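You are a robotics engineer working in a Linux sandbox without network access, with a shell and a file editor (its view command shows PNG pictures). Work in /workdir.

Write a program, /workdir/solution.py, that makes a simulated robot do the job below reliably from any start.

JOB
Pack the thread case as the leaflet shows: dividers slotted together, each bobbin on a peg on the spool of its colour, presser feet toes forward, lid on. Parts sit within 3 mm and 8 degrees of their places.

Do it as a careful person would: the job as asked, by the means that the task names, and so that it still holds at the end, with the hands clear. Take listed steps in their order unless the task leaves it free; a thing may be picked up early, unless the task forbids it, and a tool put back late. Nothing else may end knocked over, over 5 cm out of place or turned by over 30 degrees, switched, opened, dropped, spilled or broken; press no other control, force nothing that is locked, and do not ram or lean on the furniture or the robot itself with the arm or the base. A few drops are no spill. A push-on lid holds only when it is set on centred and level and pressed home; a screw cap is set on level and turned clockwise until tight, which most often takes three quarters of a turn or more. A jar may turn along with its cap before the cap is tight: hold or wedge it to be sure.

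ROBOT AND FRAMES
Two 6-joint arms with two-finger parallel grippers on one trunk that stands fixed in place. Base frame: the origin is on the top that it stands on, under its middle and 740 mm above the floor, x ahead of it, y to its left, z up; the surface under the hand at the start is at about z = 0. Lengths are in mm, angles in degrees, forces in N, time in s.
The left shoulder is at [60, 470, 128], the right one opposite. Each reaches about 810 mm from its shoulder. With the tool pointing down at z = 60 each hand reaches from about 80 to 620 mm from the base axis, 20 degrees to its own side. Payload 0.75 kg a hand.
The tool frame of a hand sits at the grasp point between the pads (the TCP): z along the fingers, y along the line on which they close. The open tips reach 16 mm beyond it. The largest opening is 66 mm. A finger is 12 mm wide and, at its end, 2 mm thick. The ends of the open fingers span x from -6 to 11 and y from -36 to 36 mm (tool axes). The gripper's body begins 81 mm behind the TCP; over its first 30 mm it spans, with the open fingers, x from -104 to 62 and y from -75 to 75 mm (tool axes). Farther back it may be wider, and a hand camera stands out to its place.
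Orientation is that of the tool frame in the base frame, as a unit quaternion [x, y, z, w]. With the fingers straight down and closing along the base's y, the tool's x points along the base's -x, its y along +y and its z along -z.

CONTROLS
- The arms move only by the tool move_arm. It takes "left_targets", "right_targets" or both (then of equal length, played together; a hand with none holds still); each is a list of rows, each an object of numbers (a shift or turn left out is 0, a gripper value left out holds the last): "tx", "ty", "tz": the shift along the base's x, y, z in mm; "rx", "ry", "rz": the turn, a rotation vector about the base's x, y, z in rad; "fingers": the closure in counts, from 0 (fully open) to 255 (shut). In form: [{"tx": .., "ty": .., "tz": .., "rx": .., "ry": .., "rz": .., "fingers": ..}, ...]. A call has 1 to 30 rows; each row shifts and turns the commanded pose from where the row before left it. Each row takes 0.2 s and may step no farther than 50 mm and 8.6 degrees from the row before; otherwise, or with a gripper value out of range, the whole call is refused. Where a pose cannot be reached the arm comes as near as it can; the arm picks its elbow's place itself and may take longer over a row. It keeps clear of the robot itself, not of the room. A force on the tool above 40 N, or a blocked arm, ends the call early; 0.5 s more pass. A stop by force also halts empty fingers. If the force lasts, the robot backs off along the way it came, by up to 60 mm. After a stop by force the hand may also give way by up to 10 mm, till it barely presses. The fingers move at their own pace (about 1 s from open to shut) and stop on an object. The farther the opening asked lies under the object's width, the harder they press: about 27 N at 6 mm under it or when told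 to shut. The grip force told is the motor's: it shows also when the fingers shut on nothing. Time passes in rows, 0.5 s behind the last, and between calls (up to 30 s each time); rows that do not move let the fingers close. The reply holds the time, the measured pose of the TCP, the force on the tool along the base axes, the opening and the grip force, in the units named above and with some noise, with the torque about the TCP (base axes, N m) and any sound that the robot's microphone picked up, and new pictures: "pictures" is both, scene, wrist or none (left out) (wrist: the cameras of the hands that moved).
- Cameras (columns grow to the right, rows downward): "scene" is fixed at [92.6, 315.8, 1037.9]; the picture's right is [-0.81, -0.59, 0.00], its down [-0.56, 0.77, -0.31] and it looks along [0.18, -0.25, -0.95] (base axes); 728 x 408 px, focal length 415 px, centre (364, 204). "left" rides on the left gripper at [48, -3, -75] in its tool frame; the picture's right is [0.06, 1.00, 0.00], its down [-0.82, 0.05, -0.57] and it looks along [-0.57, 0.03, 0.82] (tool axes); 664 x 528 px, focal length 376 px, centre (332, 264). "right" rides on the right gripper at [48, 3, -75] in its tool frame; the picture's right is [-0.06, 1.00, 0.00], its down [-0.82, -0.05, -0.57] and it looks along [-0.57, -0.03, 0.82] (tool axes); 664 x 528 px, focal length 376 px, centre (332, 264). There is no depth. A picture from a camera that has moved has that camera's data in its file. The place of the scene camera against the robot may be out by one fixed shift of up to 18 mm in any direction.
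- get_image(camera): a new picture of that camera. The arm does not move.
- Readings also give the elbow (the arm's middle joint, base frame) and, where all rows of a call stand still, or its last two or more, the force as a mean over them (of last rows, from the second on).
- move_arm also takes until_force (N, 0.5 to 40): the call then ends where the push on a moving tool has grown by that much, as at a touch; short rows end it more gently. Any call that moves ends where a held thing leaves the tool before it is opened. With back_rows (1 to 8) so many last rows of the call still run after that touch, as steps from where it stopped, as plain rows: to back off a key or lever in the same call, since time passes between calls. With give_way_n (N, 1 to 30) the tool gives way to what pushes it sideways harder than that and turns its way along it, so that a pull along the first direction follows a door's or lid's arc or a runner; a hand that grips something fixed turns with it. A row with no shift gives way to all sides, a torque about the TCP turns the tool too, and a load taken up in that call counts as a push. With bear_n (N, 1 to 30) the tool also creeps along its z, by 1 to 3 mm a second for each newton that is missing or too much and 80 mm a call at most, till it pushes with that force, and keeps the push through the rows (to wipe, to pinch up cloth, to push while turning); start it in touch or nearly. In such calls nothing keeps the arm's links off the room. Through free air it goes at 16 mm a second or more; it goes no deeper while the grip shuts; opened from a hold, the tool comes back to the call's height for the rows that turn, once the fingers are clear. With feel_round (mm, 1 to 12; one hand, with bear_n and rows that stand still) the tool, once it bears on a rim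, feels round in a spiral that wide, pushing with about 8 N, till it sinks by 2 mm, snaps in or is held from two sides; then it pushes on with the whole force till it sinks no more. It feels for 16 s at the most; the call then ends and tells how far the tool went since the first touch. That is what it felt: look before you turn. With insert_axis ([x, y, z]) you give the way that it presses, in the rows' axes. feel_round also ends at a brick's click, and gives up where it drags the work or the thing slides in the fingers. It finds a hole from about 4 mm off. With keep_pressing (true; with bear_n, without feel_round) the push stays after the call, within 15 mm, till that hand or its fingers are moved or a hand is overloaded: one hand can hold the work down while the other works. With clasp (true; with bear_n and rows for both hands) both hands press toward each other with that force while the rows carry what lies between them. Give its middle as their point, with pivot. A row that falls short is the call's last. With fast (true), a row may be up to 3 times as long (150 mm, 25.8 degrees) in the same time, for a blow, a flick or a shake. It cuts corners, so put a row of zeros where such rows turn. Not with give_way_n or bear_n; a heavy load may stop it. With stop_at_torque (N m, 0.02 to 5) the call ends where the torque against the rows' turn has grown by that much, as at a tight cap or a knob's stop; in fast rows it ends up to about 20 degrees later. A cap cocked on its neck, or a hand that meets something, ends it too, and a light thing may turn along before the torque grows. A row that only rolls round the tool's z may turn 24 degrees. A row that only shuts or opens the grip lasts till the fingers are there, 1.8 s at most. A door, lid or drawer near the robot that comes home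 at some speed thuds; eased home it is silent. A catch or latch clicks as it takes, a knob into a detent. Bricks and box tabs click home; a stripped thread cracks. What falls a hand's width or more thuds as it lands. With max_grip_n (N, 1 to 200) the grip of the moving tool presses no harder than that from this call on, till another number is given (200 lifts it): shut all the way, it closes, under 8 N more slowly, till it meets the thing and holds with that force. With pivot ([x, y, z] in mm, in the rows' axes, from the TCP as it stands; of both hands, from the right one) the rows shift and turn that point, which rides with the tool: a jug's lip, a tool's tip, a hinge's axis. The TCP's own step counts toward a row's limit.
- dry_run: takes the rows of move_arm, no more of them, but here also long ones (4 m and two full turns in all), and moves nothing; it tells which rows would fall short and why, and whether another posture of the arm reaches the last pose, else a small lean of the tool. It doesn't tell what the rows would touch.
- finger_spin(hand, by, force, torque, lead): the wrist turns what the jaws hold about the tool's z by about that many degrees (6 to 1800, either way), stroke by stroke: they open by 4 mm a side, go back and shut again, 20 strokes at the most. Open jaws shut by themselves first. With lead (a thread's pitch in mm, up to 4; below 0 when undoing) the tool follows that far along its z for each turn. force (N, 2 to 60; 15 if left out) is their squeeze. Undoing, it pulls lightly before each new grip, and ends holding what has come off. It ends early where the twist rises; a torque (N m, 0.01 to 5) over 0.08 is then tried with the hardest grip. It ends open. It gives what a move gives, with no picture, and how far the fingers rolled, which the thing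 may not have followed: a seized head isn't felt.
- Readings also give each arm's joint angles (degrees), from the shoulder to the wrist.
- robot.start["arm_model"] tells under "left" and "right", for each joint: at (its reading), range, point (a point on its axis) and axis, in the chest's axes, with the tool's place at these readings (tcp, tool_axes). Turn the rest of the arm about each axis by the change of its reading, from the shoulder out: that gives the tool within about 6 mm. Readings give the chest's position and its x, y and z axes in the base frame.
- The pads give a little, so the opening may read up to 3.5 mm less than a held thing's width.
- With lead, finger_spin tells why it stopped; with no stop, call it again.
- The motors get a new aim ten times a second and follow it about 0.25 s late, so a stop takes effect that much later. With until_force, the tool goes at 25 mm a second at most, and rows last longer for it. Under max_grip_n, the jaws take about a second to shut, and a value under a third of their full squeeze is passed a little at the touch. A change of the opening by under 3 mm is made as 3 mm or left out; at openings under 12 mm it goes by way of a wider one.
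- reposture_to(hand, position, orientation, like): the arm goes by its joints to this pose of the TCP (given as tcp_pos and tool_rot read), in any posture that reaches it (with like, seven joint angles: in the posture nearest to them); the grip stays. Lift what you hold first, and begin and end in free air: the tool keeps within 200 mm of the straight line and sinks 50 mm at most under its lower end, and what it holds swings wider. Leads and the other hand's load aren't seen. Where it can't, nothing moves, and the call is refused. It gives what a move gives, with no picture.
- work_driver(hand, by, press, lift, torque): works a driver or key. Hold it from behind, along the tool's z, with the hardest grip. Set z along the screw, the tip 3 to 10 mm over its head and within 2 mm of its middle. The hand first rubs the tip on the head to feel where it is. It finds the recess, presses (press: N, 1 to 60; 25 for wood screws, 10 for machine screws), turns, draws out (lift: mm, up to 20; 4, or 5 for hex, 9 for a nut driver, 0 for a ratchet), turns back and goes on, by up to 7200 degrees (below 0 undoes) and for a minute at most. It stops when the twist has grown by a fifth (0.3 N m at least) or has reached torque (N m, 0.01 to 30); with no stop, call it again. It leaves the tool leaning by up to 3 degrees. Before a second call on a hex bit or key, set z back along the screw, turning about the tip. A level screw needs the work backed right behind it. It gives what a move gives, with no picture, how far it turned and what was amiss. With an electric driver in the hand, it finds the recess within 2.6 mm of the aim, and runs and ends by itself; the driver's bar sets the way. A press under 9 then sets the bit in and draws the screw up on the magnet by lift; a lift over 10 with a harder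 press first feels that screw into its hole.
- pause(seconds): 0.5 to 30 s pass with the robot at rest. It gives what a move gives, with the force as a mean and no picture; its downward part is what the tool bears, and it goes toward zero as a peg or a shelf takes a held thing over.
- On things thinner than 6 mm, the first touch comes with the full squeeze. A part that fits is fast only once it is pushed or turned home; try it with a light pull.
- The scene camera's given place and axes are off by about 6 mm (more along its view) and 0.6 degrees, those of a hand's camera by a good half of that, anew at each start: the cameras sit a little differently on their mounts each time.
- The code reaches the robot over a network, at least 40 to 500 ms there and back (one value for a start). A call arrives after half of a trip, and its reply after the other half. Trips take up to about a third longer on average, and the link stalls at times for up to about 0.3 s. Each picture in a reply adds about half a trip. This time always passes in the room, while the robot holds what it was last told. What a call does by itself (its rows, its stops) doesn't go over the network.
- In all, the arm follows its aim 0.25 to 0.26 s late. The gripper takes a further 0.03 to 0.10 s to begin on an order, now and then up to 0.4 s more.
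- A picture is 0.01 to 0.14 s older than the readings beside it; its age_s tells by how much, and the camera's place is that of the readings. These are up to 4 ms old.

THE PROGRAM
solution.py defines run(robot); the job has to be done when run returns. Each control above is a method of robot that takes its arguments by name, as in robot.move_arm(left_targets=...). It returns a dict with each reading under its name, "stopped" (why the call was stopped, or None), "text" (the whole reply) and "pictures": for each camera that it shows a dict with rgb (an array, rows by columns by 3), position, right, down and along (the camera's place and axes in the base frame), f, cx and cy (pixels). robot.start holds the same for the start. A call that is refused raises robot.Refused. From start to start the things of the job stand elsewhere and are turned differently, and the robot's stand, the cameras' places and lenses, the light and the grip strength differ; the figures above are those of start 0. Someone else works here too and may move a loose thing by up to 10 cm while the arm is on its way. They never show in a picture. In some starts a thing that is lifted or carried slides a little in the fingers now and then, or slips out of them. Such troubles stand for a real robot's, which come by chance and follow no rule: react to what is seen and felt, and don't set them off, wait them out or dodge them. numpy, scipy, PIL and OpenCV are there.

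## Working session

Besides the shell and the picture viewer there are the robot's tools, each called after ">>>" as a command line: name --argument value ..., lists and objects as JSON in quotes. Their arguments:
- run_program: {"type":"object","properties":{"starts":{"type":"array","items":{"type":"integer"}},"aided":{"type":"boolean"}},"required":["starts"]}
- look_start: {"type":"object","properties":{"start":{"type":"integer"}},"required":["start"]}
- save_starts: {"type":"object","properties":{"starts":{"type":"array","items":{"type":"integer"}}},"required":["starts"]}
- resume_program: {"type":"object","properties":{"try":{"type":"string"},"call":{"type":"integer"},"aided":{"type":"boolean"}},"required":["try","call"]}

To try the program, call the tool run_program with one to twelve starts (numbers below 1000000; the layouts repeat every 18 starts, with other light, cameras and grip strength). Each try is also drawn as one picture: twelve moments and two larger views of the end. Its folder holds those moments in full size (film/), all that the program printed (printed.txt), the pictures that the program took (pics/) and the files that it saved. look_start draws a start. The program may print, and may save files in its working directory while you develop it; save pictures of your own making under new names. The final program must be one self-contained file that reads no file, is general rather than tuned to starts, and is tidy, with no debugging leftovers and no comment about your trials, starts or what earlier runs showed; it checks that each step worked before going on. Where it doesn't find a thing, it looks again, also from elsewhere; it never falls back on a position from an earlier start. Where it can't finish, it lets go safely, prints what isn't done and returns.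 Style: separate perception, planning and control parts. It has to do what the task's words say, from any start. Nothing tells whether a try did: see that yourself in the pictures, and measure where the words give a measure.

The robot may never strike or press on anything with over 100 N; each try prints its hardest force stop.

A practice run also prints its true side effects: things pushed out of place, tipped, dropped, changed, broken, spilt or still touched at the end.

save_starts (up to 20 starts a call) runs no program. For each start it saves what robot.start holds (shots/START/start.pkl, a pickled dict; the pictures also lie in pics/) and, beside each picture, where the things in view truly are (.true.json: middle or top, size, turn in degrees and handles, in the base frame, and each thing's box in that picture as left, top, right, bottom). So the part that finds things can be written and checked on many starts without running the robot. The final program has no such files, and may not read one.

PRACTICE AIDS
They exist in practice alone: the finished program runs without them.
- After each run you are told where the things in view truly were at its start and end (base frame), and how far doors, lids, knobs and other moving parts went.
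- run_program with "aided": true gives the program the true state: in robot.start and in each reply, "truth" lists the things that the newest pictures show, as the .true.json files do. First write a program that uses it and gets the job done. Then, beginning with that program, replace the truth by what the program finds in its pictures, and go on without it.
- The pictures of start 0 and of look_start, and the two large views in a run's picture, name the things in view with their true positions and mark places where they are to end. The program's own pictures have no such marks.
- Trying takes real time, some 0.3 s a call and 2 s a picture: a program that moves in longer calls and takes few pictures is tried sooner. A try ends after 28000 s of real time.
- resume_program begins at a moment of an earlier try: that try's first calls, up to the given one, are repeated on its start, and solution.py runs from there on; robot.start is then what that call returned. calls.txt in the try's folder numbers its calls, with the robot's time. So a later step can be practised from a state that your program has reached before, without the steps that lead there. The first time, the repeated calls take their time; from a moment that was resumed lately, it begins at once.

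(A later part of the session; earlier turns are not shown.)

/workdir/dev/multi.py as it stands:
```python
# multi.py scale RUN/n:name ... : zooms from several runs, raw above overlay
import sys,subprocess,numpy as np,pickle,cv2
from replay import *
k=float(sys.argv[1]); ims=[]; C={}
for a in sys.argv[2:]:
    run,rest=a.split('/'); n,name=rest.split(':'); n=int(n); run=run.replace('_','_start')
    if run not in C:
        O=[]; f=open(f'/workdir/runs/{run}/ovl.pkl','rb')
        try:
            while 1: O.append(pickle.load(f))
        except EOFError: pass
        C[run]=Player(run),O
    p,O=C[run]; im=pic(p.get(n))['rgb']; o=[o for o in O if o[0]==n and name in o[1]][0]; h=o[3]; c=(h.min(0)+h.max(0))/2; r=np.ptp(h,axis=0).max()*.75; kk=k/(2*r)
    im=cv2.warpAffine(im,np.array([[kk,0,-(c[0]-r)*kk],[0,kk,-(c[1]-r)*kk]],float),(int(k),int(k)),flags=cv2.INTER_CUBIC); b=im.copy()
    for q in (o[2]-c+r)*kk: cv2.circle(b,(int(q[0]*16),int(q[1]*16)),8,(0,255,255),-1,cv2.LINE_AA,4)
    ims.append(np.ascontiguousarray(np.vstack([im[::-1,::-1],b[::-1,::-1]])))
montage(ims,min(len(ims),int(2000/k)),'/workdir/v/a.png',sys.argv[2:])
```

```bash
cd /workdir/dev && python multi.py 330 022_83/257:purple 022_83/258:purple 022_83/311:purple; ./lg 022_start83 250 265
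```

```text
251 m case .44 .62 w4 [-.5 0 0 0 .1 0]
251 m teal spool .25 .50 w15 [.2 .2 0 0 0 0]
251 m peg .48 .14 w1 [0 .1 0 0 0 0]
251 m teal bobbin .25 04 w39 [.2 -.5 0 -.1 0 0]
251 put off [.1 -.2 -.1 0 0]
251 PICK purple bobbin left cost 2.3 [191.2 197.8 22.8] grip [0 0 4.0] 0 lean 30 to peg
252 m bobbin strip .65 .73 w27 [-2.4 1.9 -2.0 .6 .1 -.3]
252 m purple bobbin .47 .35 w40 [-.2 -.5 .1 -.1 0 0]
253 m bobbin strip .79 .75 w12 [.2 .7 -.7 0 0 0]
253 m purple bobbin .39 .27 w40 [-.1 .1 .1 0 0 0]
254 settle 0 [.8 0 .3]
256 g miss [.3 .2 -.4] F [.3 1.0 -6.6]
256 picked gap 23.0 [.1 -.2 -.2 -.1 0 0]
257 m purple bobbin .18 -.19 w30 [-.1 .1 .4 -.1 -.1 0]
257 m case .47 .69 w10 [-1.3 -1.2 1.5 -.2 .1 0]
257 m purple spool .68 00 w0 SHIFT 08/41>.68/14 [-2.4 -3.9 0 0 0 0]
257 m peg None 00 00 w0 
257 true-est [-2.6 -4.1 2.0]
258 m purple bobbin .20 .50 w30 [0 0 .2 0 0 0]
258 m case .45 .77 w7 [-.2 .4 -.3 .1 .1 0]
258 m purple spool None .17 -.43 w0 SHIFT 09/54>.17/84 
258 m peg None 00 00 w0 
258 true-est [-3.1 -3.4 2.1]
261 settle 2 [.8 0 -.3] [.8 0 -.3]
262 g miss [1.5 -2.0 5.2] F [6.1 -8.3 9.4]
262 peck failed [0 0]
263 settle 0 [.4 .6 -1.6] [.4 .6 -1.6]
264 g miss [2.1 -1.3 5.1] F [3.3 -4.4 7.7]
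264 peck failed [0 0]
```

View /workdir/v/a.png

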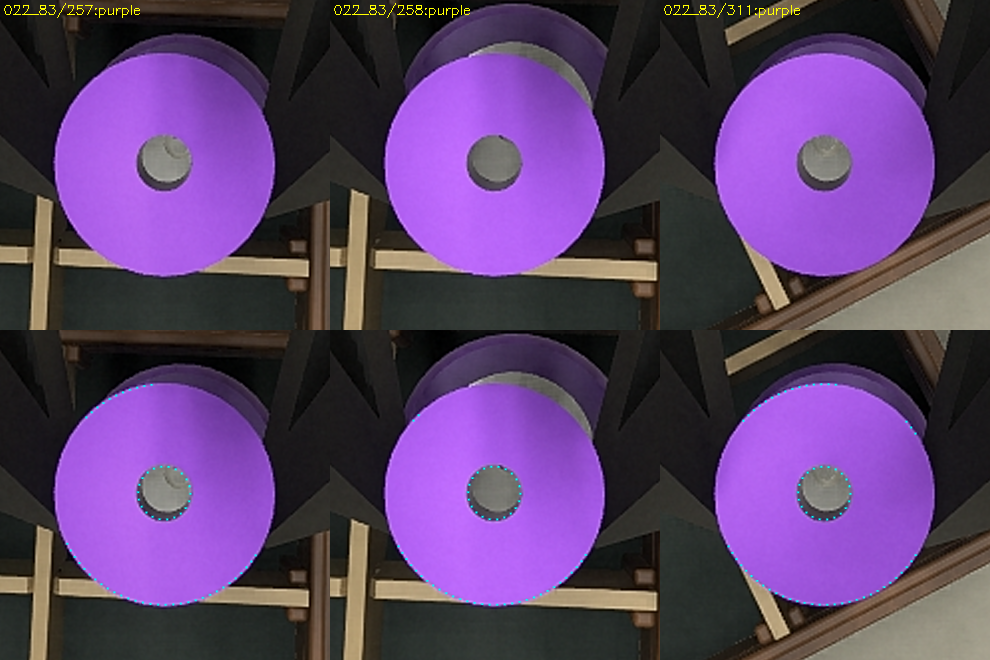

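```bash
cd /workdir/dev && cat p5_search.py | sed -n 1,140p; grep -h "SHIFT" ../runs/022_start*/log.txt | awk '{print}' | head -80
```

```text
# ============================================================================
# Perception: finding a shape by its colours
# ============================================================================

PLAIN = tone_of(TABLE)
AREA = (-40, 740), (-620, 640)
BALANCE_GRID = 12
SPOKES = np.array([(0, 0, 0), (0.7, 0, 0), (-0.7, 0, 0), (0, 0.7, 0), (0, -0.7, 0)])


def likeness(seen, expected):
    """Near 1 where a log colour can be the expected surface in some light, near 0 where it cannot."""
    off, tint = seen - expected, expected - expected.mean(-1, keepdims=True)
    light, rich = off.mean(-1), np.linalg.norm(tint, axis=-1)
    along = (off * tint).sum(-1) / (rich + 1e-6)
    across = np.maximum((off ** 2).sum(-1) - 3 * light ** 2 - along ** 2, 0)
    dim = np.maximum(PLAIN.mean() - expected.mean(-1), 0)
    misfit = ((light / (0.25 + 0.15 * dim + 0.15 * rich)) ** 2 + (along / (0.04 + 0.05 * dim + 0.3 * rich)) ** 2
              + across / (0.03 + 0.05 * dim + 0.12 * rich) ** 2)
    return 1 / (1 + misfit / 4) ** 2


def balance(view, bodies, up, pixels):
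    """Takes out exposure, colour cast and uneven light, going by the most common difference from the model."""
    _, normal, colour = cast_all(bodies, view.rays(pixels))
    off = tone_of(view.read(view.rgb, pixels)) - shaded(colour, normal, up)
    trust, cast = (colour.mean(1) / 150) ** 2, np.zeros(3)
    for width in (0.4, 0.3, 0.2, 0.15, 0.12, 0.1):
        weight = trust * np.exp(-((off - cast) ** 2).sum(1) / (2 * width ** 2))
        cast = weight @ off / (weight.sum() + 1)
    off -= cast
    weight = ~normal.any(1) * np.exp(-(off.mean(1) / 0.25) ** 2 - (off.std(1) / 0.04) ** 2)
    field = np.zeros((*view.free[::BALANCE_GRID, ::BALANCE_GRID].shape, 4), np.float32)
    field[tuple((pixels[:, ::-1] / BALANCE_GRID).astype(int).T)] = weight[:, None] * np.c_[off, np.ones(len(off))]
    field = cv2.GaussianBlur(field, (0, 0), 3.5)
    field = cv2.resize(field[..., :3] / (field[..., 3:] + 0.05), view.free.shape[::-1])
    view.rgb = view.rgb * np.exp(-1.09 * (cast + field)).astype(np.float32)


class Stencil:
    """How a group of bodies (shape, pose in the group) should look: points on and around it, with their colours."""

    def __init__(self, view, group, t, up, others=(), count=350):
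        bodies = [(shape, t @ local) for shape, local in group]
        corners = view.project(np.vstack([apply(at, shape.hull) for shape, at in bodies]))
        low, high = np.clip(corners.min(0), -200, 900), np.clip(corners.max(0), -200, 900)
        step = max(np.sqrt(np.prod(high - low) / count), 0.9)
        grid = np.stack(np.meshgrid(*(np.arange(a - 3 * step, b + 3 * step, step) for a, b in zip(low, high))), -1)
        rays = view.rays(grid.reshape(-1, 2))
        depth, normal, colour = cast_all(bodies, rays)
        away, nearest = ndimage.distance_transform_edt(np.isinf(depth).reshape(grid.shape[:2]), return_indices=True)
        away, nearest = away.ravel(), np.ravel_multi_index(np.maximum(nearest, 0), grid.shape[:2]).ravel()
        behind, facing, backdrop = cast_all(others, rays)
        keep = ((away == 0) | ((away * step > 1.3) & (away < 3))) & (behind > depth[nearest] - 1)
        self.view, self.inside = view, away[keep] == 0
        self.points = apply(inverse(t), rays[keep] * depth[nearest[keep], None])
        self.tones = shaded(colour, normal, up)[nearest[keep]]
        self.backdrop = shaded(backdrop, facing, up)[keep]
        _, which, counts = np.unique(colour[nearest[keep]].sum(1), return_inverse=True, return_counts=True)
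        self.contrast = 1 - likeness(self.tones, self.backdrop)
        self.weight = (0.1 + self.contrast) / np.sqrt(counts[which] + 10)
        self.size = step * np.sqrt((away == 0).sum())
        self.open = self.inside.sum() / max((away == 0).sum(), 1)
        self.near = np.linalg.norm(t[:3, 3]) < 300
        self.pale = 1 - self.contrast[self.inside].sum() / max(self.inside.sum(), 1)
        index, n = np.where(keep, np.cumsum(keep) - 1, -1).reshape(grid.shape[:2]), 1 + (step < 1.5)
        pairs = np.c_[[index[n:].ravel(), index[:-n].ravel()], [index[:, n:].ravel(), index[:, :-n].ravel()]]
        self.pairs = pairs[:, pairs.min(0) >= 0]
        self.breaks = np.linalg.norm(np.subtract(*normal[keep][self.pairs]), axis=1) > 0.7

    def figure(self, tones, shown):
        """How much more the light changes between neighbouring points across an edge than between others."""
        light, both = tones.mean(2), shown[:, self.pairs[0]] & shown[:, self.pairs[1]]
        change = (light[:, self.pairs[0]] - light[:, self.pairs[1]]) ** 2
        change /= change + 0.07 ** 2
        across, along = ((change * which).sum(1) / (which.sum(1) + 3) for which in (both & self.breaks, both & ~self.breaks))
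        return across - along

    def shadow(self, tones, shown):
        """How much the gripper's shadow dims the surroundings."""
        dimming = (tones - self.backdrop).mean(2)
        trust = likeness(tones - np.clip(dimming, -0.5, 0)[..., None], self.backdrop) * np.exp(2 * (self.backdrop - PLAIN).mean(1))
        trust *= shown & ~self.inside
        return np.clip((trust * dimming).sum(1) / (trust.sum(1) + 3), -0.6, 0)

    def scores(self, poses):
        """For each pose in the camera: the match (1 at best, 0 or less for none), and how much the view counts."""
        if self.inside.sum() < 4:
            return np.zeros((2, len(poses)))
        seen = self.points @ poses[:, :3, :3].transpose(0, 2, 1) + poses[:, None, :3, 3]
        tones, shown = self.view.tones(seen), self.view.shows(seen)
        if self.near:
            tones = tones - self.shadow(tones, shown)[:, None, None]
        alike, plain = likeness(tones, self.tones), likeness(tones, self.backdrop)
        inner, outer = shown * self.weight * self.inside, shown * self.weight * ~self.inside
        match = (inner * (alike - np.maximum(plain, 0.15))).sum(1) / (inner @ np.minimum(self.contrast, 0.85) + 1e-3)
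        spill = (outer * np.maximum(alike - plain, 0)).sum(1) / (outer @ self.contrast + 1e-3)
        share = self.open * (shown & self.inside).sum(1) / self.inside.sum()
        match -= 1.2 * spill
        if self.pale > 0.35:
            match = 0.5 * match + self.figure(tones, shown)
        return np.array([match, share ** 2 * min(self.size, 40)])


def favour(view, shape, old, new, up, others):
    """Compares two poses of a body where their outlines differ: from -1 if the colours speak for the old, to 1 for the new.

    Gives None if they look the same.
    """
    corners = view.project(np.vstack([apply(t, shape.hull) for t in (old, new)]))
    low, high = np.maximum(corners.min(0), 0), np.minimum(corners.max(0), view.free.shape[::-1])
    step = max(np.sqrt(abs(np.prod(high - low)) / 20000), 1.2)
    grid = np.stack(np.meshgrid(*(np.arange(a, max(a, b) + step, step) for a, b in zip(low, high))), -1)
    rays = view.rays(grid.reshape(-1, 2))
    casts = [cast_all([(shape, t)], rays) for t in (old, new)]
    masks = [np.isfinite(depth).reshape(grid.shape[:2]) for depth, _, _ in casts]
    votes = []
    for (depth, normal, colour), own, other, sign in zip(casts, masks, masks[::-1], (-1, 1)):
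        only = (own & ~ndimage.binary_dilation(other)).ravel() & view.shows(100 * rays)
        if only.any():
            behind, facing, backdrop = cast_all(others, rays[only])
            tones = view.tones(rays[only])
            vote = likeness(tones, shaded(colour, normal, up)[only]) - np.maximum(likeness(tones, shaded(backdrop, facing, up)), 0.25)
            votes += list(sign * vote[behind > depth[only] - 1])
    return np.mean(votes) if len(votes) >= 12 else None


def uncovered(view, bodies):
    """The free part of a view in which none of the bodies (shape, pose in the camera) shows."""
    covered = np.zeros_like(view.free)
    for shape, t in bodies:
        for solid in shape.solids:
            seen = apply(t, solid)
            if (seen[:, 2] > 20).sum() > 2:
                cv2.fillConvexPoly(covered, cv2.convexHull(view.project(seen[seen[:, 2] > 20]).astype(np.int32)), 1)
    return view.free * (1 - cv2.dilate(covered, np.ones((9, 9), np.uint8)))


102    m purple spool False 0.02 -1.06 w40 SHIFT 0.02/320>0.02/320 
176    m peg False 0.38 0.18 w31 SHIFT 0.30/94>0.38/124 
403    m teal spool True 0.26 0.35 w25 SHIFT 0.22/192>0.26/192 [-1.0 1.4 -0.1 0.0 -0.0 -0.0]
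404    m teal spool True 0.25 0.44 w25 SHIFT 0.17/265>0.25/262 [1.8 -1.6 -0.1 -0.1 -0.1 -0.0]
410    m lid False 0.51 0.19 w4 SHIFT 0.40/107>0.51/112 
411    m lid True 0.51 0.30 w4 SHIFT 0.45/107>0.51/112 [2.8 -0.3 -5.7 -0.2 -1.1 -0.1]
138    m peg False 0.30 -0.23 w31 SHIFT 0.27/125>0.30/121 
146    m peg False 0.40 0.24 w29 SHIFT 0.32/104>0.40/131 
198    m peg strip True 0.39 0.48 w24 SHIFT 0.19/178>0.39/148 [-0.2 -5.2 -0.1 -0.3 -0.0 0.0]
198    m peg True 0.60 0.69 w40 SHIFT 0.14/102>0.60/101 [0.1 5.1 0.3 0.1 -0.3 -0.0]
102    m teal spool False 0.05 -1.05 w40 SHIFT 0.04/320>0.05/320 
129    m teal spool True 0.28 0.66 w40 SHIFT 0.27/320>0.28/320 [1.1 -0.0 0.1 -0.2 -0.6 0.4]
336    m pin tin True 0.58 0.52 w40 SHIFT 0.59/174>0.58/172 [0.6 1.3 0.7 0.6 -0.4 -2.7]
220    m peg strip True 0.45 0.60 w31 SHIFT 0.22/253>0.45/254 [-0.7 -7.7 0.4 0.1 0.1 0.0]
421    m black foot False 0.36 0.41 w11 SHIFT 0.27/251>0.36/208 
156    m peg False 0.03 -0.64 w40 SHIFT 0.02/125>0.03/125 
168    m red spool True 0.31 0.47 w10 SHIFT 0.25/172>0.31/168 [0.8 -0.6 -0.2 -0.3 -0.3 -0.4]
213    m purple spool True 0.31 0.50 w15 SHIFT 0.28/320>0.31/320 [0.1 0.1 0.4 -0.2 0.3 -0.6]
257    m purple spool True 0.68 0.00 w0 SHIFT 0.08/41>0.68/14 [-2.4 -3.9 -0.0 0.0 -0.0 -0.0]
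258    m purple spool None 0.17 -0.43 w0 SHIFT 0.09/54>0.17/84 
306    m purple bobbin False 0.14 -0.34 w29 SHIFT 0.11/23>0.14/172 
306    m purple spool True 0.24 0.25 w2 SHIFT 0.10/128>0.24/113 [2.7 2.4 -0.1 -0.1 -0.0 0.5]
311    m purple spool True 0.61 0.00 w0 SHIFT 0.14/42>0.61/12 [2.8 -2.6 -0.0 0.0 0.0 -0.0]
312    m purple spool True 0.34 0.29 w2 SHIFT 0.09/52>0.34/68 [-2.9 3.3 0.0 0.0 0.0 -0.2]
442    m black foot False 0.39 0.37 w25 SHIFT 0.31/273>0.39/296 
42    m short divider True 0.52 1.06 w16 SHIFT 0.52/228>0.52/208 [-1.7 0.3 0.0 0.2 0.0 0.2]
179    m case True 0.38 0.49 w0 SHIFT 0.36/86>0.38/89 [-0.1 -1.1 -0.7 -0.2 -0.0 0.6]
274    m purple bobbin True 0.42 0.42 w40 SHIFT 0.14/154>0.42/149 [-4.5 -0.9 -0.5 0.1 -0.1 0.0]
425    m lid False 0.68 0.18 w4 SHIFT 0.29/109>0.68/95 
426    m lid True 0.69 0.33 w4 SHIFT 0.30/108>0.69/95 [0.9 -0.1 -8.6 -0.1 -0.2 -0.0]
235    m teal bobbin True 0.47 0.27 w40 SHIFT 0.25/99>0.47/96 [1.7 -0.4 -0.1 -0.0 0.0 0.0]
321    m pin tin False 0.56 0.35 w33 SHIFT 0.40/264>0.56/256 
322    m pin tin True 0.57 0.07 w33 SHIFT 0.39/259>0.57/256 [0.9 0.3 -1.0 -0.1 -4.0 -0.0]
403    m lid False 0.67 0.21 w4 SHIFT 0.50/90>0.67/90 
404    m lid True 0.68 0.27 w4 SHIFT 0.49/90>0.68/89 [-0.1 -0.1 -4.7 -0.1 0.0 -0.0]
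92    m red spool False 0.32 0.70 w36 SHIFT 0.17/320>0.32/320 
93    m red spool True 0.35 0.56 w36 SHIFT 0.18/320>0.35/320 [-0.4 0.1 -5.7 0.1 -1.1 -0.0]
188    m purple spool True 0.28 0.14 w20 SHIFT 0.19/178>0.28/178 [-1.0 -0.8 0.2 0.0 -0.0 0.0]
224    m peg False 0.33 0.12 w30 SHIFT 0.21/95>0.33/76 
273    m purple bobbin True 0.42 0.47 w40 SHIFT 0.20/131>0.42/138 [1.2 -1.0 0.5 0.2 0.1 0.1]
297    m foot block False 0.44 0.50 w37 SHIFT 0.38/320>0.44/320 
358    m gold foot False 0.74 0.32 w4 SHIFT 0.74/59>0.74/96 
359    m gold foot True 0.70 0.20 w4 SHIFT 0.72/59>0.70/94 [-0.1 0.0 3.6 -0.3 0.9 0.3]
```

```bash
cd /workdir/dev && cat p8_hand.py p7_plan.py
```

```text
# ============================================================================
# Control: one arm with its gripper and camera
# ============================================================================

class Hand:
    """Moves one arm by its joints, making up for their droop and friction."""

    PLAY = np.array([0.27, 0.17, 0.39, 0.05, 0.04, 0.2])
    PLAY_BY_LOAD = np.array([0, 0.063, 0, 0, 0, 0])
    DROOP = np.array([0, 0.06, 0.19, 0, 0.09, 0])
    DROOP_BY_LOAD = np.array([0, 0.14, 0.09, 0, 0, 0])

    def __init__(self, robot, side, belief, readings):
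        self.robot, self.side, self.belief = robot, side, belief
        self.linkage = Linkage(robot.start, side)
        self.sign = 1 if side == 'left' else -1
        self.tool = belief.add(Tool(self.linkage, self.angles_in(readings)), Tool.DOUBT)
        mount = pose((49, -2.7 * self.sign, -72.8), spin(0, -2.41 * self.sign) @ spin(1, -35.03) @ spin(2, 90 - 4.2 * self.sign))
        self.camera = belief.add(Frame(self.tool, mount), (3, 3, 5.5, 0.25, 0.25, 0.25))
        self.droop, self.aim, self.held = self.DROOP.copy(), None, None
        self.read(readings)

    def angles_in(self, reply):
        """The joint angles, from the joints' and the tool's readings together."""
        told = pose(reply[self.side + '_tcp_pos'], Rotation.from_quat(reply[self.side + '_tool_rot']).as_matrix())
        q = np.delete(reply[self.side + '_joint angles'], 2)
        tool, slopes = self.linkage.tool(q), self.linkage.slopes(q)
        miss = np.r_[told[:3, 3] - tool[:3, 3], step_of(pose(rotation=told[:3, :3] @ tool[:3, :3].T))[3:]]
        return q + np.linalg.solve(slopes.T @ slopes + 6 * np.eye(6), slopes.T @ miss)

    def read(self, reply):
        self.belief.moved(self.tool, self.angles_in(reply))
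        self.gap = reply[self.side + '_finger_gap']
        self.picture = (reply.get('pictures') or {}).get(self.side)

    def hold(self, thing):
        self.held, self.linkage.payload = thing, thing.kind.mass if thing else 0.0

    def anchor(self):
        """Gives the arm a command that is known exactly, right where it stands."""
        self.aim = self.tool.q - self.droop_at(self.tool.q)
        tool = self.linkage.tool(self.aim)
        self.call(self.robot.reposture_to, hand=self.side, position=tool[:3, 3].tolist(),
                  orientation=Rotation.from_matrix(tool[:3, :3]).as_quat().tolist(), like=np.insert(self.tool.q, 2, 0).tolist())

    def droop_at(self, q):
        return self.droop + self.DROOP_BY_LOAD * self.linkage.loads(q)

    def aim_for(self, q, lead):
        aim = q - self.droop_at(q) + lead * (self.PLAY + self.PLAY_BY_LOAD * np.abs(self.linkage.loads(q)))
        aim[2] = max(aim[2], Linkage.STRAIGHT + 5)
        return aim

    def rows_between(self, aims):
        tools = [self.linkage.tool(aim) for aim in aims]
        return np.array([np.r_[b[:3, 3] - a[:3, 3], Rotation.from_matrix(b[:3, :3] @ a[:3, :3].T).as_rotvec()]
                         for a, b in zip(tools, tools[1:])])

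    def follow(self, path, gap=None, picture=False, free=True):
        """Goes through a list of joint readings. Only a free move teaches the arm its droop."""
        if not np.isfinite(path).all():
            raise Setback(f'the {self.side} arm does not reach')
        if self.aim is None:
            self.anchor()
        rows, last, lead = [], self.tool.q, np.zeros(6)
        for q in path:
            lead = np.clip(lead + (q - last) / 0.12, -1, 1)
            start, end = self.aim + np.clip(self.aim_for(last, lead) - self.aim, -1.6, 1.6), self.aim_for(q, lead)
            for count in itertools.count(max(1, int(np.abs(q - last).max() / 9))):
                leg = self.rows_between([self.aim] + list(np.linspace(start, end, count + 1)[1:]))
                if np.linalg.norm(leg[:, :3], axis=1).max() < 45 and np.linalg.norm(leg[:, 3:], axis=1).max() < 0.145:
                    break
            rows += [dict(zip(('tx', 'ty', 'tz', 'rx', 'ry', 'rz'), row.tolist())) for row in leg]
            last, self.aim = q, end
        if gap is not None:
            rows[0]['fingers'] = self.counts(gap)
        far = np.abs(last - self.tool.q).max() > 15
        self.send(rows + [{}], picture)
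        if free:
            self.droop += (self.tool.q - last) * (0.5 if far else 0.25)

    def send(self, rows, picture=False, **options):
        for first in range(0, len(rows), 30):
            wanted = 'wrist' if picture and first + 30 >= len(rows) else 'none'
            self.call(self.robot.move_arm, **{self.side + '_targets': rows[first:first + 30]}, pictures=wanted, **options)

    def call(self, control, **arguments):
        try:
            reply = control(**arguments)
            self.read(reply)
            trouble = reply['stopped'] or 'out of reach' in reply['text'] and 'out of reach'
        except self.robot.Refused as refusal:
            trouble = str(refusal)
        if trouble:
            self.aim = None
            raise Setback(f'the {self.side} arm stopped: {trouble}')

    def line(self, start, goal, spacing):
        """Joint readings along the straight way between two poses of the fingers."""
        step = step_of(inverse(start) @ goal)
        count = int(max(np.linalg.norm(step[:3]), 4 * np.linalg.norm(step[3:])) / spacing) + 1
        path = [self.tool.angles(start @ nudge(step * share)) for share in np.arange(1, count + 1) / count]
        if not self.linkage.allows(np.array(path), 3).all():
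            raise Setback(f'the {self.side} arm does not reach')
        return path

    def glide(self, goal, spacing=12, **options):
        self.follow(self.line(self.tool.pose, goal, spacing), **options)

    def settle(self, goal, points, within, upward=0.4):
        """Small moves till some points of the tool are where the goal has them. A nearly right wrist is left alone."""
        for _ in range(3):
            now = self.tool.pose
            miss = apply(goal, points) - apply(now, points)
            if np.linalg.norm(miss * (1, 1, upward), axis=1).max() < within:
                return
            turn = step_of(pose(rotation=goal[:3, :3] @ now[:3, :3].T))[3:]
            if np.linalg.norm(turn[:2]) > 0.9:
                self.glide(goal)
                continue
            slopes = (carry_step(pose(now[:3, 3] - apply(now, points.mean(0)))) @ self.linkage.slopes(self.tool.q))[[0, 1, 2, 5]]
            step = np.linalg.solve(slopes[:, [0, 1, 2, 5]], np.r_[miss.mean(0), turn[2]])
            self.follow([self.tool.q + np.insert(step, 3, (0, 0))])

    def wiggle(self, seat, top, bottom, width):
        """Lowers the held part from one height over its seat to another, rubbing it to and fro so that it finds its way in."""
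        beat = 2 * np.pi * np.arange(1, 29)
        fade = np.minimum(np.arange(27, -1, -1) / 4, 1)
        length = width * (1.8 if self.held.kind.long else 1)
        steps = zip(fade * length * np.sin(beat / 25), fade * width * np.sin(beat / 6), np.linspace(top, bottom, 28), fade * 0.4 * np.sin(beat / 10))
        self.follow([self.tool.angles(seat @ standing(*step) @ inverse(self.held.local)) for step in steps], free=False)

    def counts(self, gap):
        return float(np.clip(255 * (1 - gap / WIDEST), 0, 255))

    def open(self, gap):
        """Stops pressing, so that the fingers do not spring off what they hold, and opens them."""
        self.hold(None)
        self.follow([self.tool.q], free=False)
        self.send([{'fingers': self.counts(gap)}, {}])

    def shut(self, force):
        self.send([{'fingers': 255}, {}], max_grip_n=force)

    def snap(self):
        self.picture = self.robot.get_image(camera=self.side)['pictures'][self.side]


# ============================================================================
# Planning: where a hand fits, how to hold a part, and the way there
# ============================================================================

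class Setback(Exception):
    """A step did not work out; the caller looks again and tries anew."""


BITE = np.array([0, 0, 11.0])
WIDEST, SPREAD = 65.9, 12.0


def heading(position, yaw, pitch):
    """A tool pose that points down, with the fingers leaning ahead by a pitch."""
    return pose(position, spin(2, yaw) @ spin(1, 180 - pitch))


@functools.lru_cache(None)
def gripper_points(gap):
    """Points on the fingers' ends, and on the rest of the gripper, in the tool frame."""
    fingers = [lattice(((-4.9 - 0.37 * up, 4.9 + 0.2 * up), (gap / 2, gap / 2 + 1.5 + 0.45 * up), (16 - up, 16 - up)), 4 + up / 8)
               for up in range(0, 44, 4)]
    roots = lattice(((-30, 30), (gap / 2, gap / 2 + 25), (-78, -36)), 14)
    boxes = (((-38, 38), (-75, 75), (-115, -78)), ((-104, -38), (-22, 22), (-125, -81)),
             ((36, 66), (-17, 17), (-105, -70)), ((-40, 40), (-40, 40), (-250, -115)))
    fingers = np.vstack(fingers)
    return (np.vstack([fingers, fingers * (1, -1, 1)]),
            np.vstack([roots, roots * (1, -1, 1)] + [lattice(box, 16) for box in boxes]))


@functools.lru_cache(None)
def grasps_of(grip, flips):
    """The tool poses, in a part's frame, that meet a grip."""
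    poses = [heading((0, 0, 0), grip.yaw + flip, pitch) for flip in flips for pitch in np.arange(-180, 180, 7.5)]
    return np.array([pose(grip.point) @ t @ pose(-BITE) for t in poses])


class Relief:
    """How high things stand over each millimetre of the table, widened by several margins."""

    MARGINS = (0.6, 2, 4, 8, 16)
    CORNER, SIZE = np.array([-200, -800]), np.array([1100, 1600])

    def __init__(self, bodies):
        solids = sorted((apply(t, solid) for shape, t in bodies for solid in shape.solids), key=lambda solid: solid[:, 2].max())
        self.maps = np.zeros((len(self.MARGINS), *self.SIZE[::-1]), np.uint16)
        for layer, margin in zip(self.maps, self.MARGINS):
            layer[:] = 5 * margin
            for solid in solids:
                outline = cv2.convexHull(np.round((solid[:, :2] - self.CORNER) * 16).astype(np.int32))
                height = int(10 * (solid[:, 2].max() + 0.6 * margin))
                cv2.fillConvexPoly(layer, outline, height, shift=4)
                cv2.polylines(layer, [outline], True, height, max(int(2 * margin - 1), 1), shift=4)

    def room(self, poses, points):
        """For each pose, how many of the margins the points keep."""
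        placed = points.astype(np.float32) @ poses[:, :3, :3].transpose(0, 2, 1).astype(np.float32)
        placed += (poses[:, None, :3, 3] - np.r_[self.CORNER - 0.5, 0]).astype(np.float32)
        x, y = (np.clip(placed[..., i].astype(np.int32), 0, self.SIZE[i] - 1) for i in (0, 1))
        cells, heights = y * self.SIZE[0] + x, 10 * placed[..., 2]
        kept, left = np.zeros(len(poses), int), np.arange(len(poses))
        for layer in self.maps:
            left = left[(heights[left] > layer.ravel()[cells[left]]).all(1)]
            kept[left] += 1
        return kept


class Place:
    """Where a part is to rest: a pose in a parent, and the heights over it at which the part enters a close fit."""

    def __init__(self, parent, local, lips=(), skyline=0):
        self.parent, self.local, self.lips, self.depth = parent, local, lips, max(lips, default=0)
        self.hover = max(self.depth + 25, 45, skyline + 8 - self.pose[2, 3])

    @property
    def pose(self):
        return self.parent.pose @ self.local


class Hold:
    """A way to take a part to a place: the hand, the grip, and the tool's pose in the part."""

    def __init__(self, cost, hand, grip, grasp, place):
        self.cost, self.hand, self.grip, self.grasp, self.place = cost, hand, grip, grasp, place


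class Planner:
    FINGER_COSTS = np.array([(np.inf, 3, 1, 0.3, 0, 0), (10, 3, 1, 0.3, 0, 0)])
    BODY_COSTS = np.array([(np.inf, np.inf, np.inf, 4, 0.8, 0), (np.inf, np.inf, 12, 4, 0.8, 0)])
    TRAVEL_HEIGHT, RELAY_COST = 110, 9

    def __init__(self, world):
        self.world, self.shunned = world, []

    def relief(self, *but):
        return Relief([(thing.kind.shape, thing.pose) for thing in self.world.known() if thing.rides_on_table() and thing not in but])

    @contextlib.contextmanager
    def trial(self, tool):
        """Shuns a tool pose from now on, unless what is done there goes without a setback."""
        self.shunned.append(tool)
        yield
        self.shunned.pop()

    @staticmethod
    def strain(hand, tools, bend):
        """How awkward each tool pose is for an arm; infinite where it cannot be reached with the elbow bent by so much."""
        q = hand.tool.angles(tools)
        lean = np.degrees(np.arccos(np.clip(-tools[:, 2, 2], -1, 1)))
        reached, room = hand.linkage.allows(q, bend) & (lean < 72), np.full(len(q), np.inf)
        near = reached & (np.linalg.norm(tools[:, :2, 3] - hand.linkage.shoulder[:2], axis=1) < 230)
        room[near] = [hand.linkage.base_room(angles) for angles in q[near]]
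        excess = np.stack([lean / 30, (61 - q[:, 2]) / 18, (q[:, 2] - 150) / 10, (np.abs(q[:, 3]) - 60) / 60,
                           (35 - q[:, 4]) / 15, (q[:, 4] - 110) / 10, (np.abs(q[:, 5]) - 145) / 15, (18 - room) / 6])
        return np.where(reached, (np.maximum(excess, 0) ** 2).sum(0), np.inf)

    def stances(self, hand, relief, tools, gap, rise, leeway=0):
        """The cost of coming straight down on each tool pose; without a relief, for the arm alone.

        A plan is made with no leeway, so that it can be carried out with a leeway of 1.
        """
        cost = np.full(tools.shape[:-2], np.inf)
        down = tools[..., 2, 2] < -0.3
        cost[down] = np.maximum(self.strain(hand, tools[down], 15 - 5 * leeway),
                                0.7 * self.strain(hand, raised(tools[down], rise), 11 - 5 * leeway))
        for failed in self.shunned:
            cost += 3 * np.exp(-(((tools - failed) * (2, 2, 2, 0.04)) ** 2).sum((-1, -2)))
        if relief is not None:
            for points, costs in zip(gripper_points(round(min(gap, WIDEST))), (self.FINGER_COSTS, self.BODY_COSTS)):
                usable = np.isfinite(cost)
                cost[usable] += costs[leeway, relief.room(tools[usable], points)]
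        return cost

    def options(self, kind, t, relief, spread=SPREAD, rise=30):
        """For a part at a pose: the costs of all grasps (by the part's turn and the grasp) for each hand and grip."""
        flips = (0,) if kind.shape.round else (0, 180)
        return {(hand, grip): self.stances(hand, relief, t @ kind.turns[:, None] @ grasps_of(grip, flips), grip.width + spread, rise)
                for hand in self.world.hands for grip in kind.grips}

    def options_at(self, kind, place, relief):
        """The same for fitting a part into its place."""
        options = self.options(kind, place.pose, relief, 5, place.hover)
        return {(hand, grip): costs + (0 if grip.square else np.inf) for (hand, grip), costs in options.items()}

    @staticmethod
    def join(kind, takes, leaves, place):
        """The cheapest hold that is among the options at both ends."""
        totals = {key: takes[key].min(0) + leaves[key].min(0) + key[1].cost for key in takes}
        hand, grip = key = min(totals, key=lambda key: totals[key].min())
        best = totals[key].argmin()
        grasp = grasps_of(grip, (0,) if kind.shape.round else (0, 180))[best]
        return Hold(totals[key][best], hand, grip, kind.turns[takes[key][:, best].argmin()] @ grasp, place)

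    def direct(self, thing, place):
        kind, relief = thing.kind, self.relief(thing)
        return self.join(kind, self.options(kind, thing.pose, relief), self.options_at(kind, place, relief), place)

    def free_spots(self, relief, radius):
        """Bare spots of the table between the arms, those that both reach best first."""
        bare = (relief.maps[0, ::10, ::10] < 10).astype(np.uint8)
        room = 10 * cv2.distanceTransform(bare, cv2.DIST_L2, 5)[::3, ::3]
        spots = np.stack(np.meshgrid(*(np.arange(0, size, 30) for size in Relief.SIZE)), -1) + Relief.CORNER
        x, y = np.moveaxis(spots, -1, 0)
        merit = np.minimum(room - radius, 45) * 3 - np.hypot(x - 60, np.abs(y) + 470)
        usable = (room > radius + 14) & (x > 40) & (x < 520) & (np.abs(y) < 340)
        return spots[usable][np.argsort(-merit[usable])]

    def stopovers(self, thing, relief, lying):
        """Places on the table where a part may be set down on its way."""
        kind, outline, spots, places = thing.kind, thing.kind.shape.hull[:, :2], [], []
        rests = [standing(0, 0, 0, yaw) @ rest for rest in kind.rests[:1 + 3 * lying]
                 for yaw in ([0] if kind.shape.round and tilt_of(rest) < 1 else range(0, 360, 30))]
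        for spot in self.free_spots(relief, np.clip(40, outline.max(0).min(), np.linalg.norm(outline, axis=1).max())):
            if len(spots) < 14 and all(np.linalg.norm(spot - other) > 55 for other in spots):
                poses = standing(*spot) @ rests
                poses = poses[relief.room(raised(poses, 10), kind.skin) >= 4]
                places += [Place(self.world.table, t) for t in poses]
                spots += [spot] * bool(len(poses))
        return places

    def transfer(self, thing, place):
        """The hold that takes a part to its place or, if there is no good one, to a stopover."""
        kind, relief = thing.kind, self.relief(thing)
        takes, leaves = self.options(kind, thing.pose, relief), self.options_at(kind, place, relief)
        best = self.join(kind, takes, leaves, place)
        if best.cost < self.RELAY_COST + 3:
            return best

        def via(stop, among):
            there = self.options(kind, stop.pose, among)
            first = self.join(kind, takes, there, stop)
            first.cost += self.join(kind, there, leaves, place).cost + self.RELAY_COST
            return first

        stops = self.stopovers(thing, relief, tilt_of(thing.pose) > 30)
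        rough = sorted((via(stop, None) for stop in stops), key=lambda hold: hold.cost)
        best = min([best] + [via(hold.place, relief) for hold in rough[:12]], key=lambda hold: hold.cost)
        if not np.isfinite(best.cost):
            raise Setback(f'no way to take the {thing.name} to its place')
        return best

    def turn_at(self, hand, place, relief=None):
        """The cost of setting the held part down at a place, and its best turn there. A laden part keeps its heading."""
        turns = hand.held.kind.turns[:1 if self.world.load_of(hand.held) else None]
        tools = place.pose @ turns @ inverse(hand.held.local)
        costs = self.stances(hand, relief or self.relief(), tools, hand.gap + 5, place.hover, leeway=1)
        costs = costs + np.nan_to_num(np.abs(hand.tool.angles(tools) - hand.tool.q)[:, 5]) / 500
        return costs.min(), turns[costs.argmin()]

    def opening(self, hand):
        """How wide the fingers can open to let go without touching the neighbours."""
        relief, tool = self.relief(*hand.held.place.parent.chain()[1:]), hand.tool.pose[None]
        gaps = np.clip(hand.gap + np.array([14, 11, 8.5, 6]), 13, WIDEST)
        return next((gap for gap in gaps if relief.room(tool, gripper_points(round(gap))[0])[0] > 1), gaps[-1])

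    def refuge(self, hand):
        """The best place on the table for the held part, upright if that can be."""
        relief = self.relief()
        places = self.stopovers(hand.held, relief, hand.held.kind not in DIVIDERS)
        costs = [self.turn_at(hand, place, relief)[0] + 20 * (tilt_of(place.local) > 1) for place in places]
        if not np.isfinite(costs).any():
            raise Setback(f'there is no place to set the {hand.held.name} down')
        return places[np.argmin(costs)]

    def lookout(self, hand, tool):
        """A tool pose above and behind another, from which the open hand sees what is there."""
        tools = np.array([raised(tool, up) @ pose((0, 0, -back)) for up, back in ((25, 50), (45, 30), (15, 75), (60, 60), (35, 15), (90, 90))])
        return tools[np.argmin(self.stances(hand, self.relief(), tools, WIDEST, 0) + 0.7 * np.arange(len(tools)))]

    def vantage(self, hand, point, distance, wish):
        """The cost of the best tool pose from which the camera sees a point clear of the fingers, and that pose."""
        ahead = hand.camera.local[:3, 3] + distance * np.array([-np.sin(0.3), 0, np.cos(0.3)])
        tools = np.array([heading(point, yaw, pitch) @ pose(-ahead) for yaw in range(0, 360, 15) for pitch in range(-15, 60, 15)])
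        costs = self.stances(hand, self.relief(), tools, WIDEST, 0) + wish(tools)
        costs = costs + np.nan_to_num(np.abs(hand.tool.angles(tools) - hand.tool.q).max(1)) / 150
        return costs.min(), tools[costs.argmin()]

    @staticmethod
    def within_reach(hand, tool):
        """A pose near a tool pose that the arm's length and the ranges of its joints allow."""
        q = hand.tool.angles(hand.linkage.pulled_in(tool))
        return hand.tool.pose_at(np.clip(q, hand.linkage.low + 5, hand.linkage.high - 5))

    def route(self, hand, goal, gap):
        """Joint readings for the way up, across and down to a tool pose. If need be, the way across bends out ahead or back."""
        relief, start = self.relief(), hand.tool.pose
        points = [cloud for width in {gap, hand.gap} for cloud in gripper_points(round(width))]
        points = np.vstack(points + ([apply(hand.held.local, hand.held.kind.skin)] if hand.held else []))
        lowest = [apply(t, points)[:, 2].min() for t in (start, goal)]
        near = np.linalg.norm(apply(start, points) - apply(goal, points), axis=1).max() < 110
        levels = [0] * int(near) + list(self.TRAVEL_HEIGHT + np.array([0, 25, 60, 110, 170]))
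        for detour, level in itertools.product((0, 90, 180, -80), levels):
            ends = [self.within_reach(hand, raised(t, level - low)) if low < level else t for t, low in zip((start, goal), lowest)]
            corners = [hand.tool.angles(ends[0]) if lowest[0] < level else hand.tool.q, hand.tool.angles(ends[1])]
            if detour:
                middle = pose((detour, 0, 0)) @ hand.tool.pose_at(np.mean(corners, 0))
                corners.insert(1, hand.tool.angles(self.within_reach(hand, middle)))
            if np.isfinite(corners).all() and hand.linkage.allows(np.array(corners[1:]), 6).all():
                across = [q for a, b in zip(corners, corners[1:]) for q in np.linspace(a, b, int(np.abs(a - b).max() / 2) + 3)]
                room = relief.room(np.array([hand.tool.pose_at(q) for q in across]), points)
                if room.min() >= min(4, room[0], room[-1]) and room[1:].min() >= 2:
                    return (hand.line(start, ends[0], 40) if lowest[0] < level else []) + corners[1:] + \
                        (hand.line(ends[1], goal, 30) if lowest[1] < level else [])
        raise Setback(f'no clear way for the {hand.side} hand')
```

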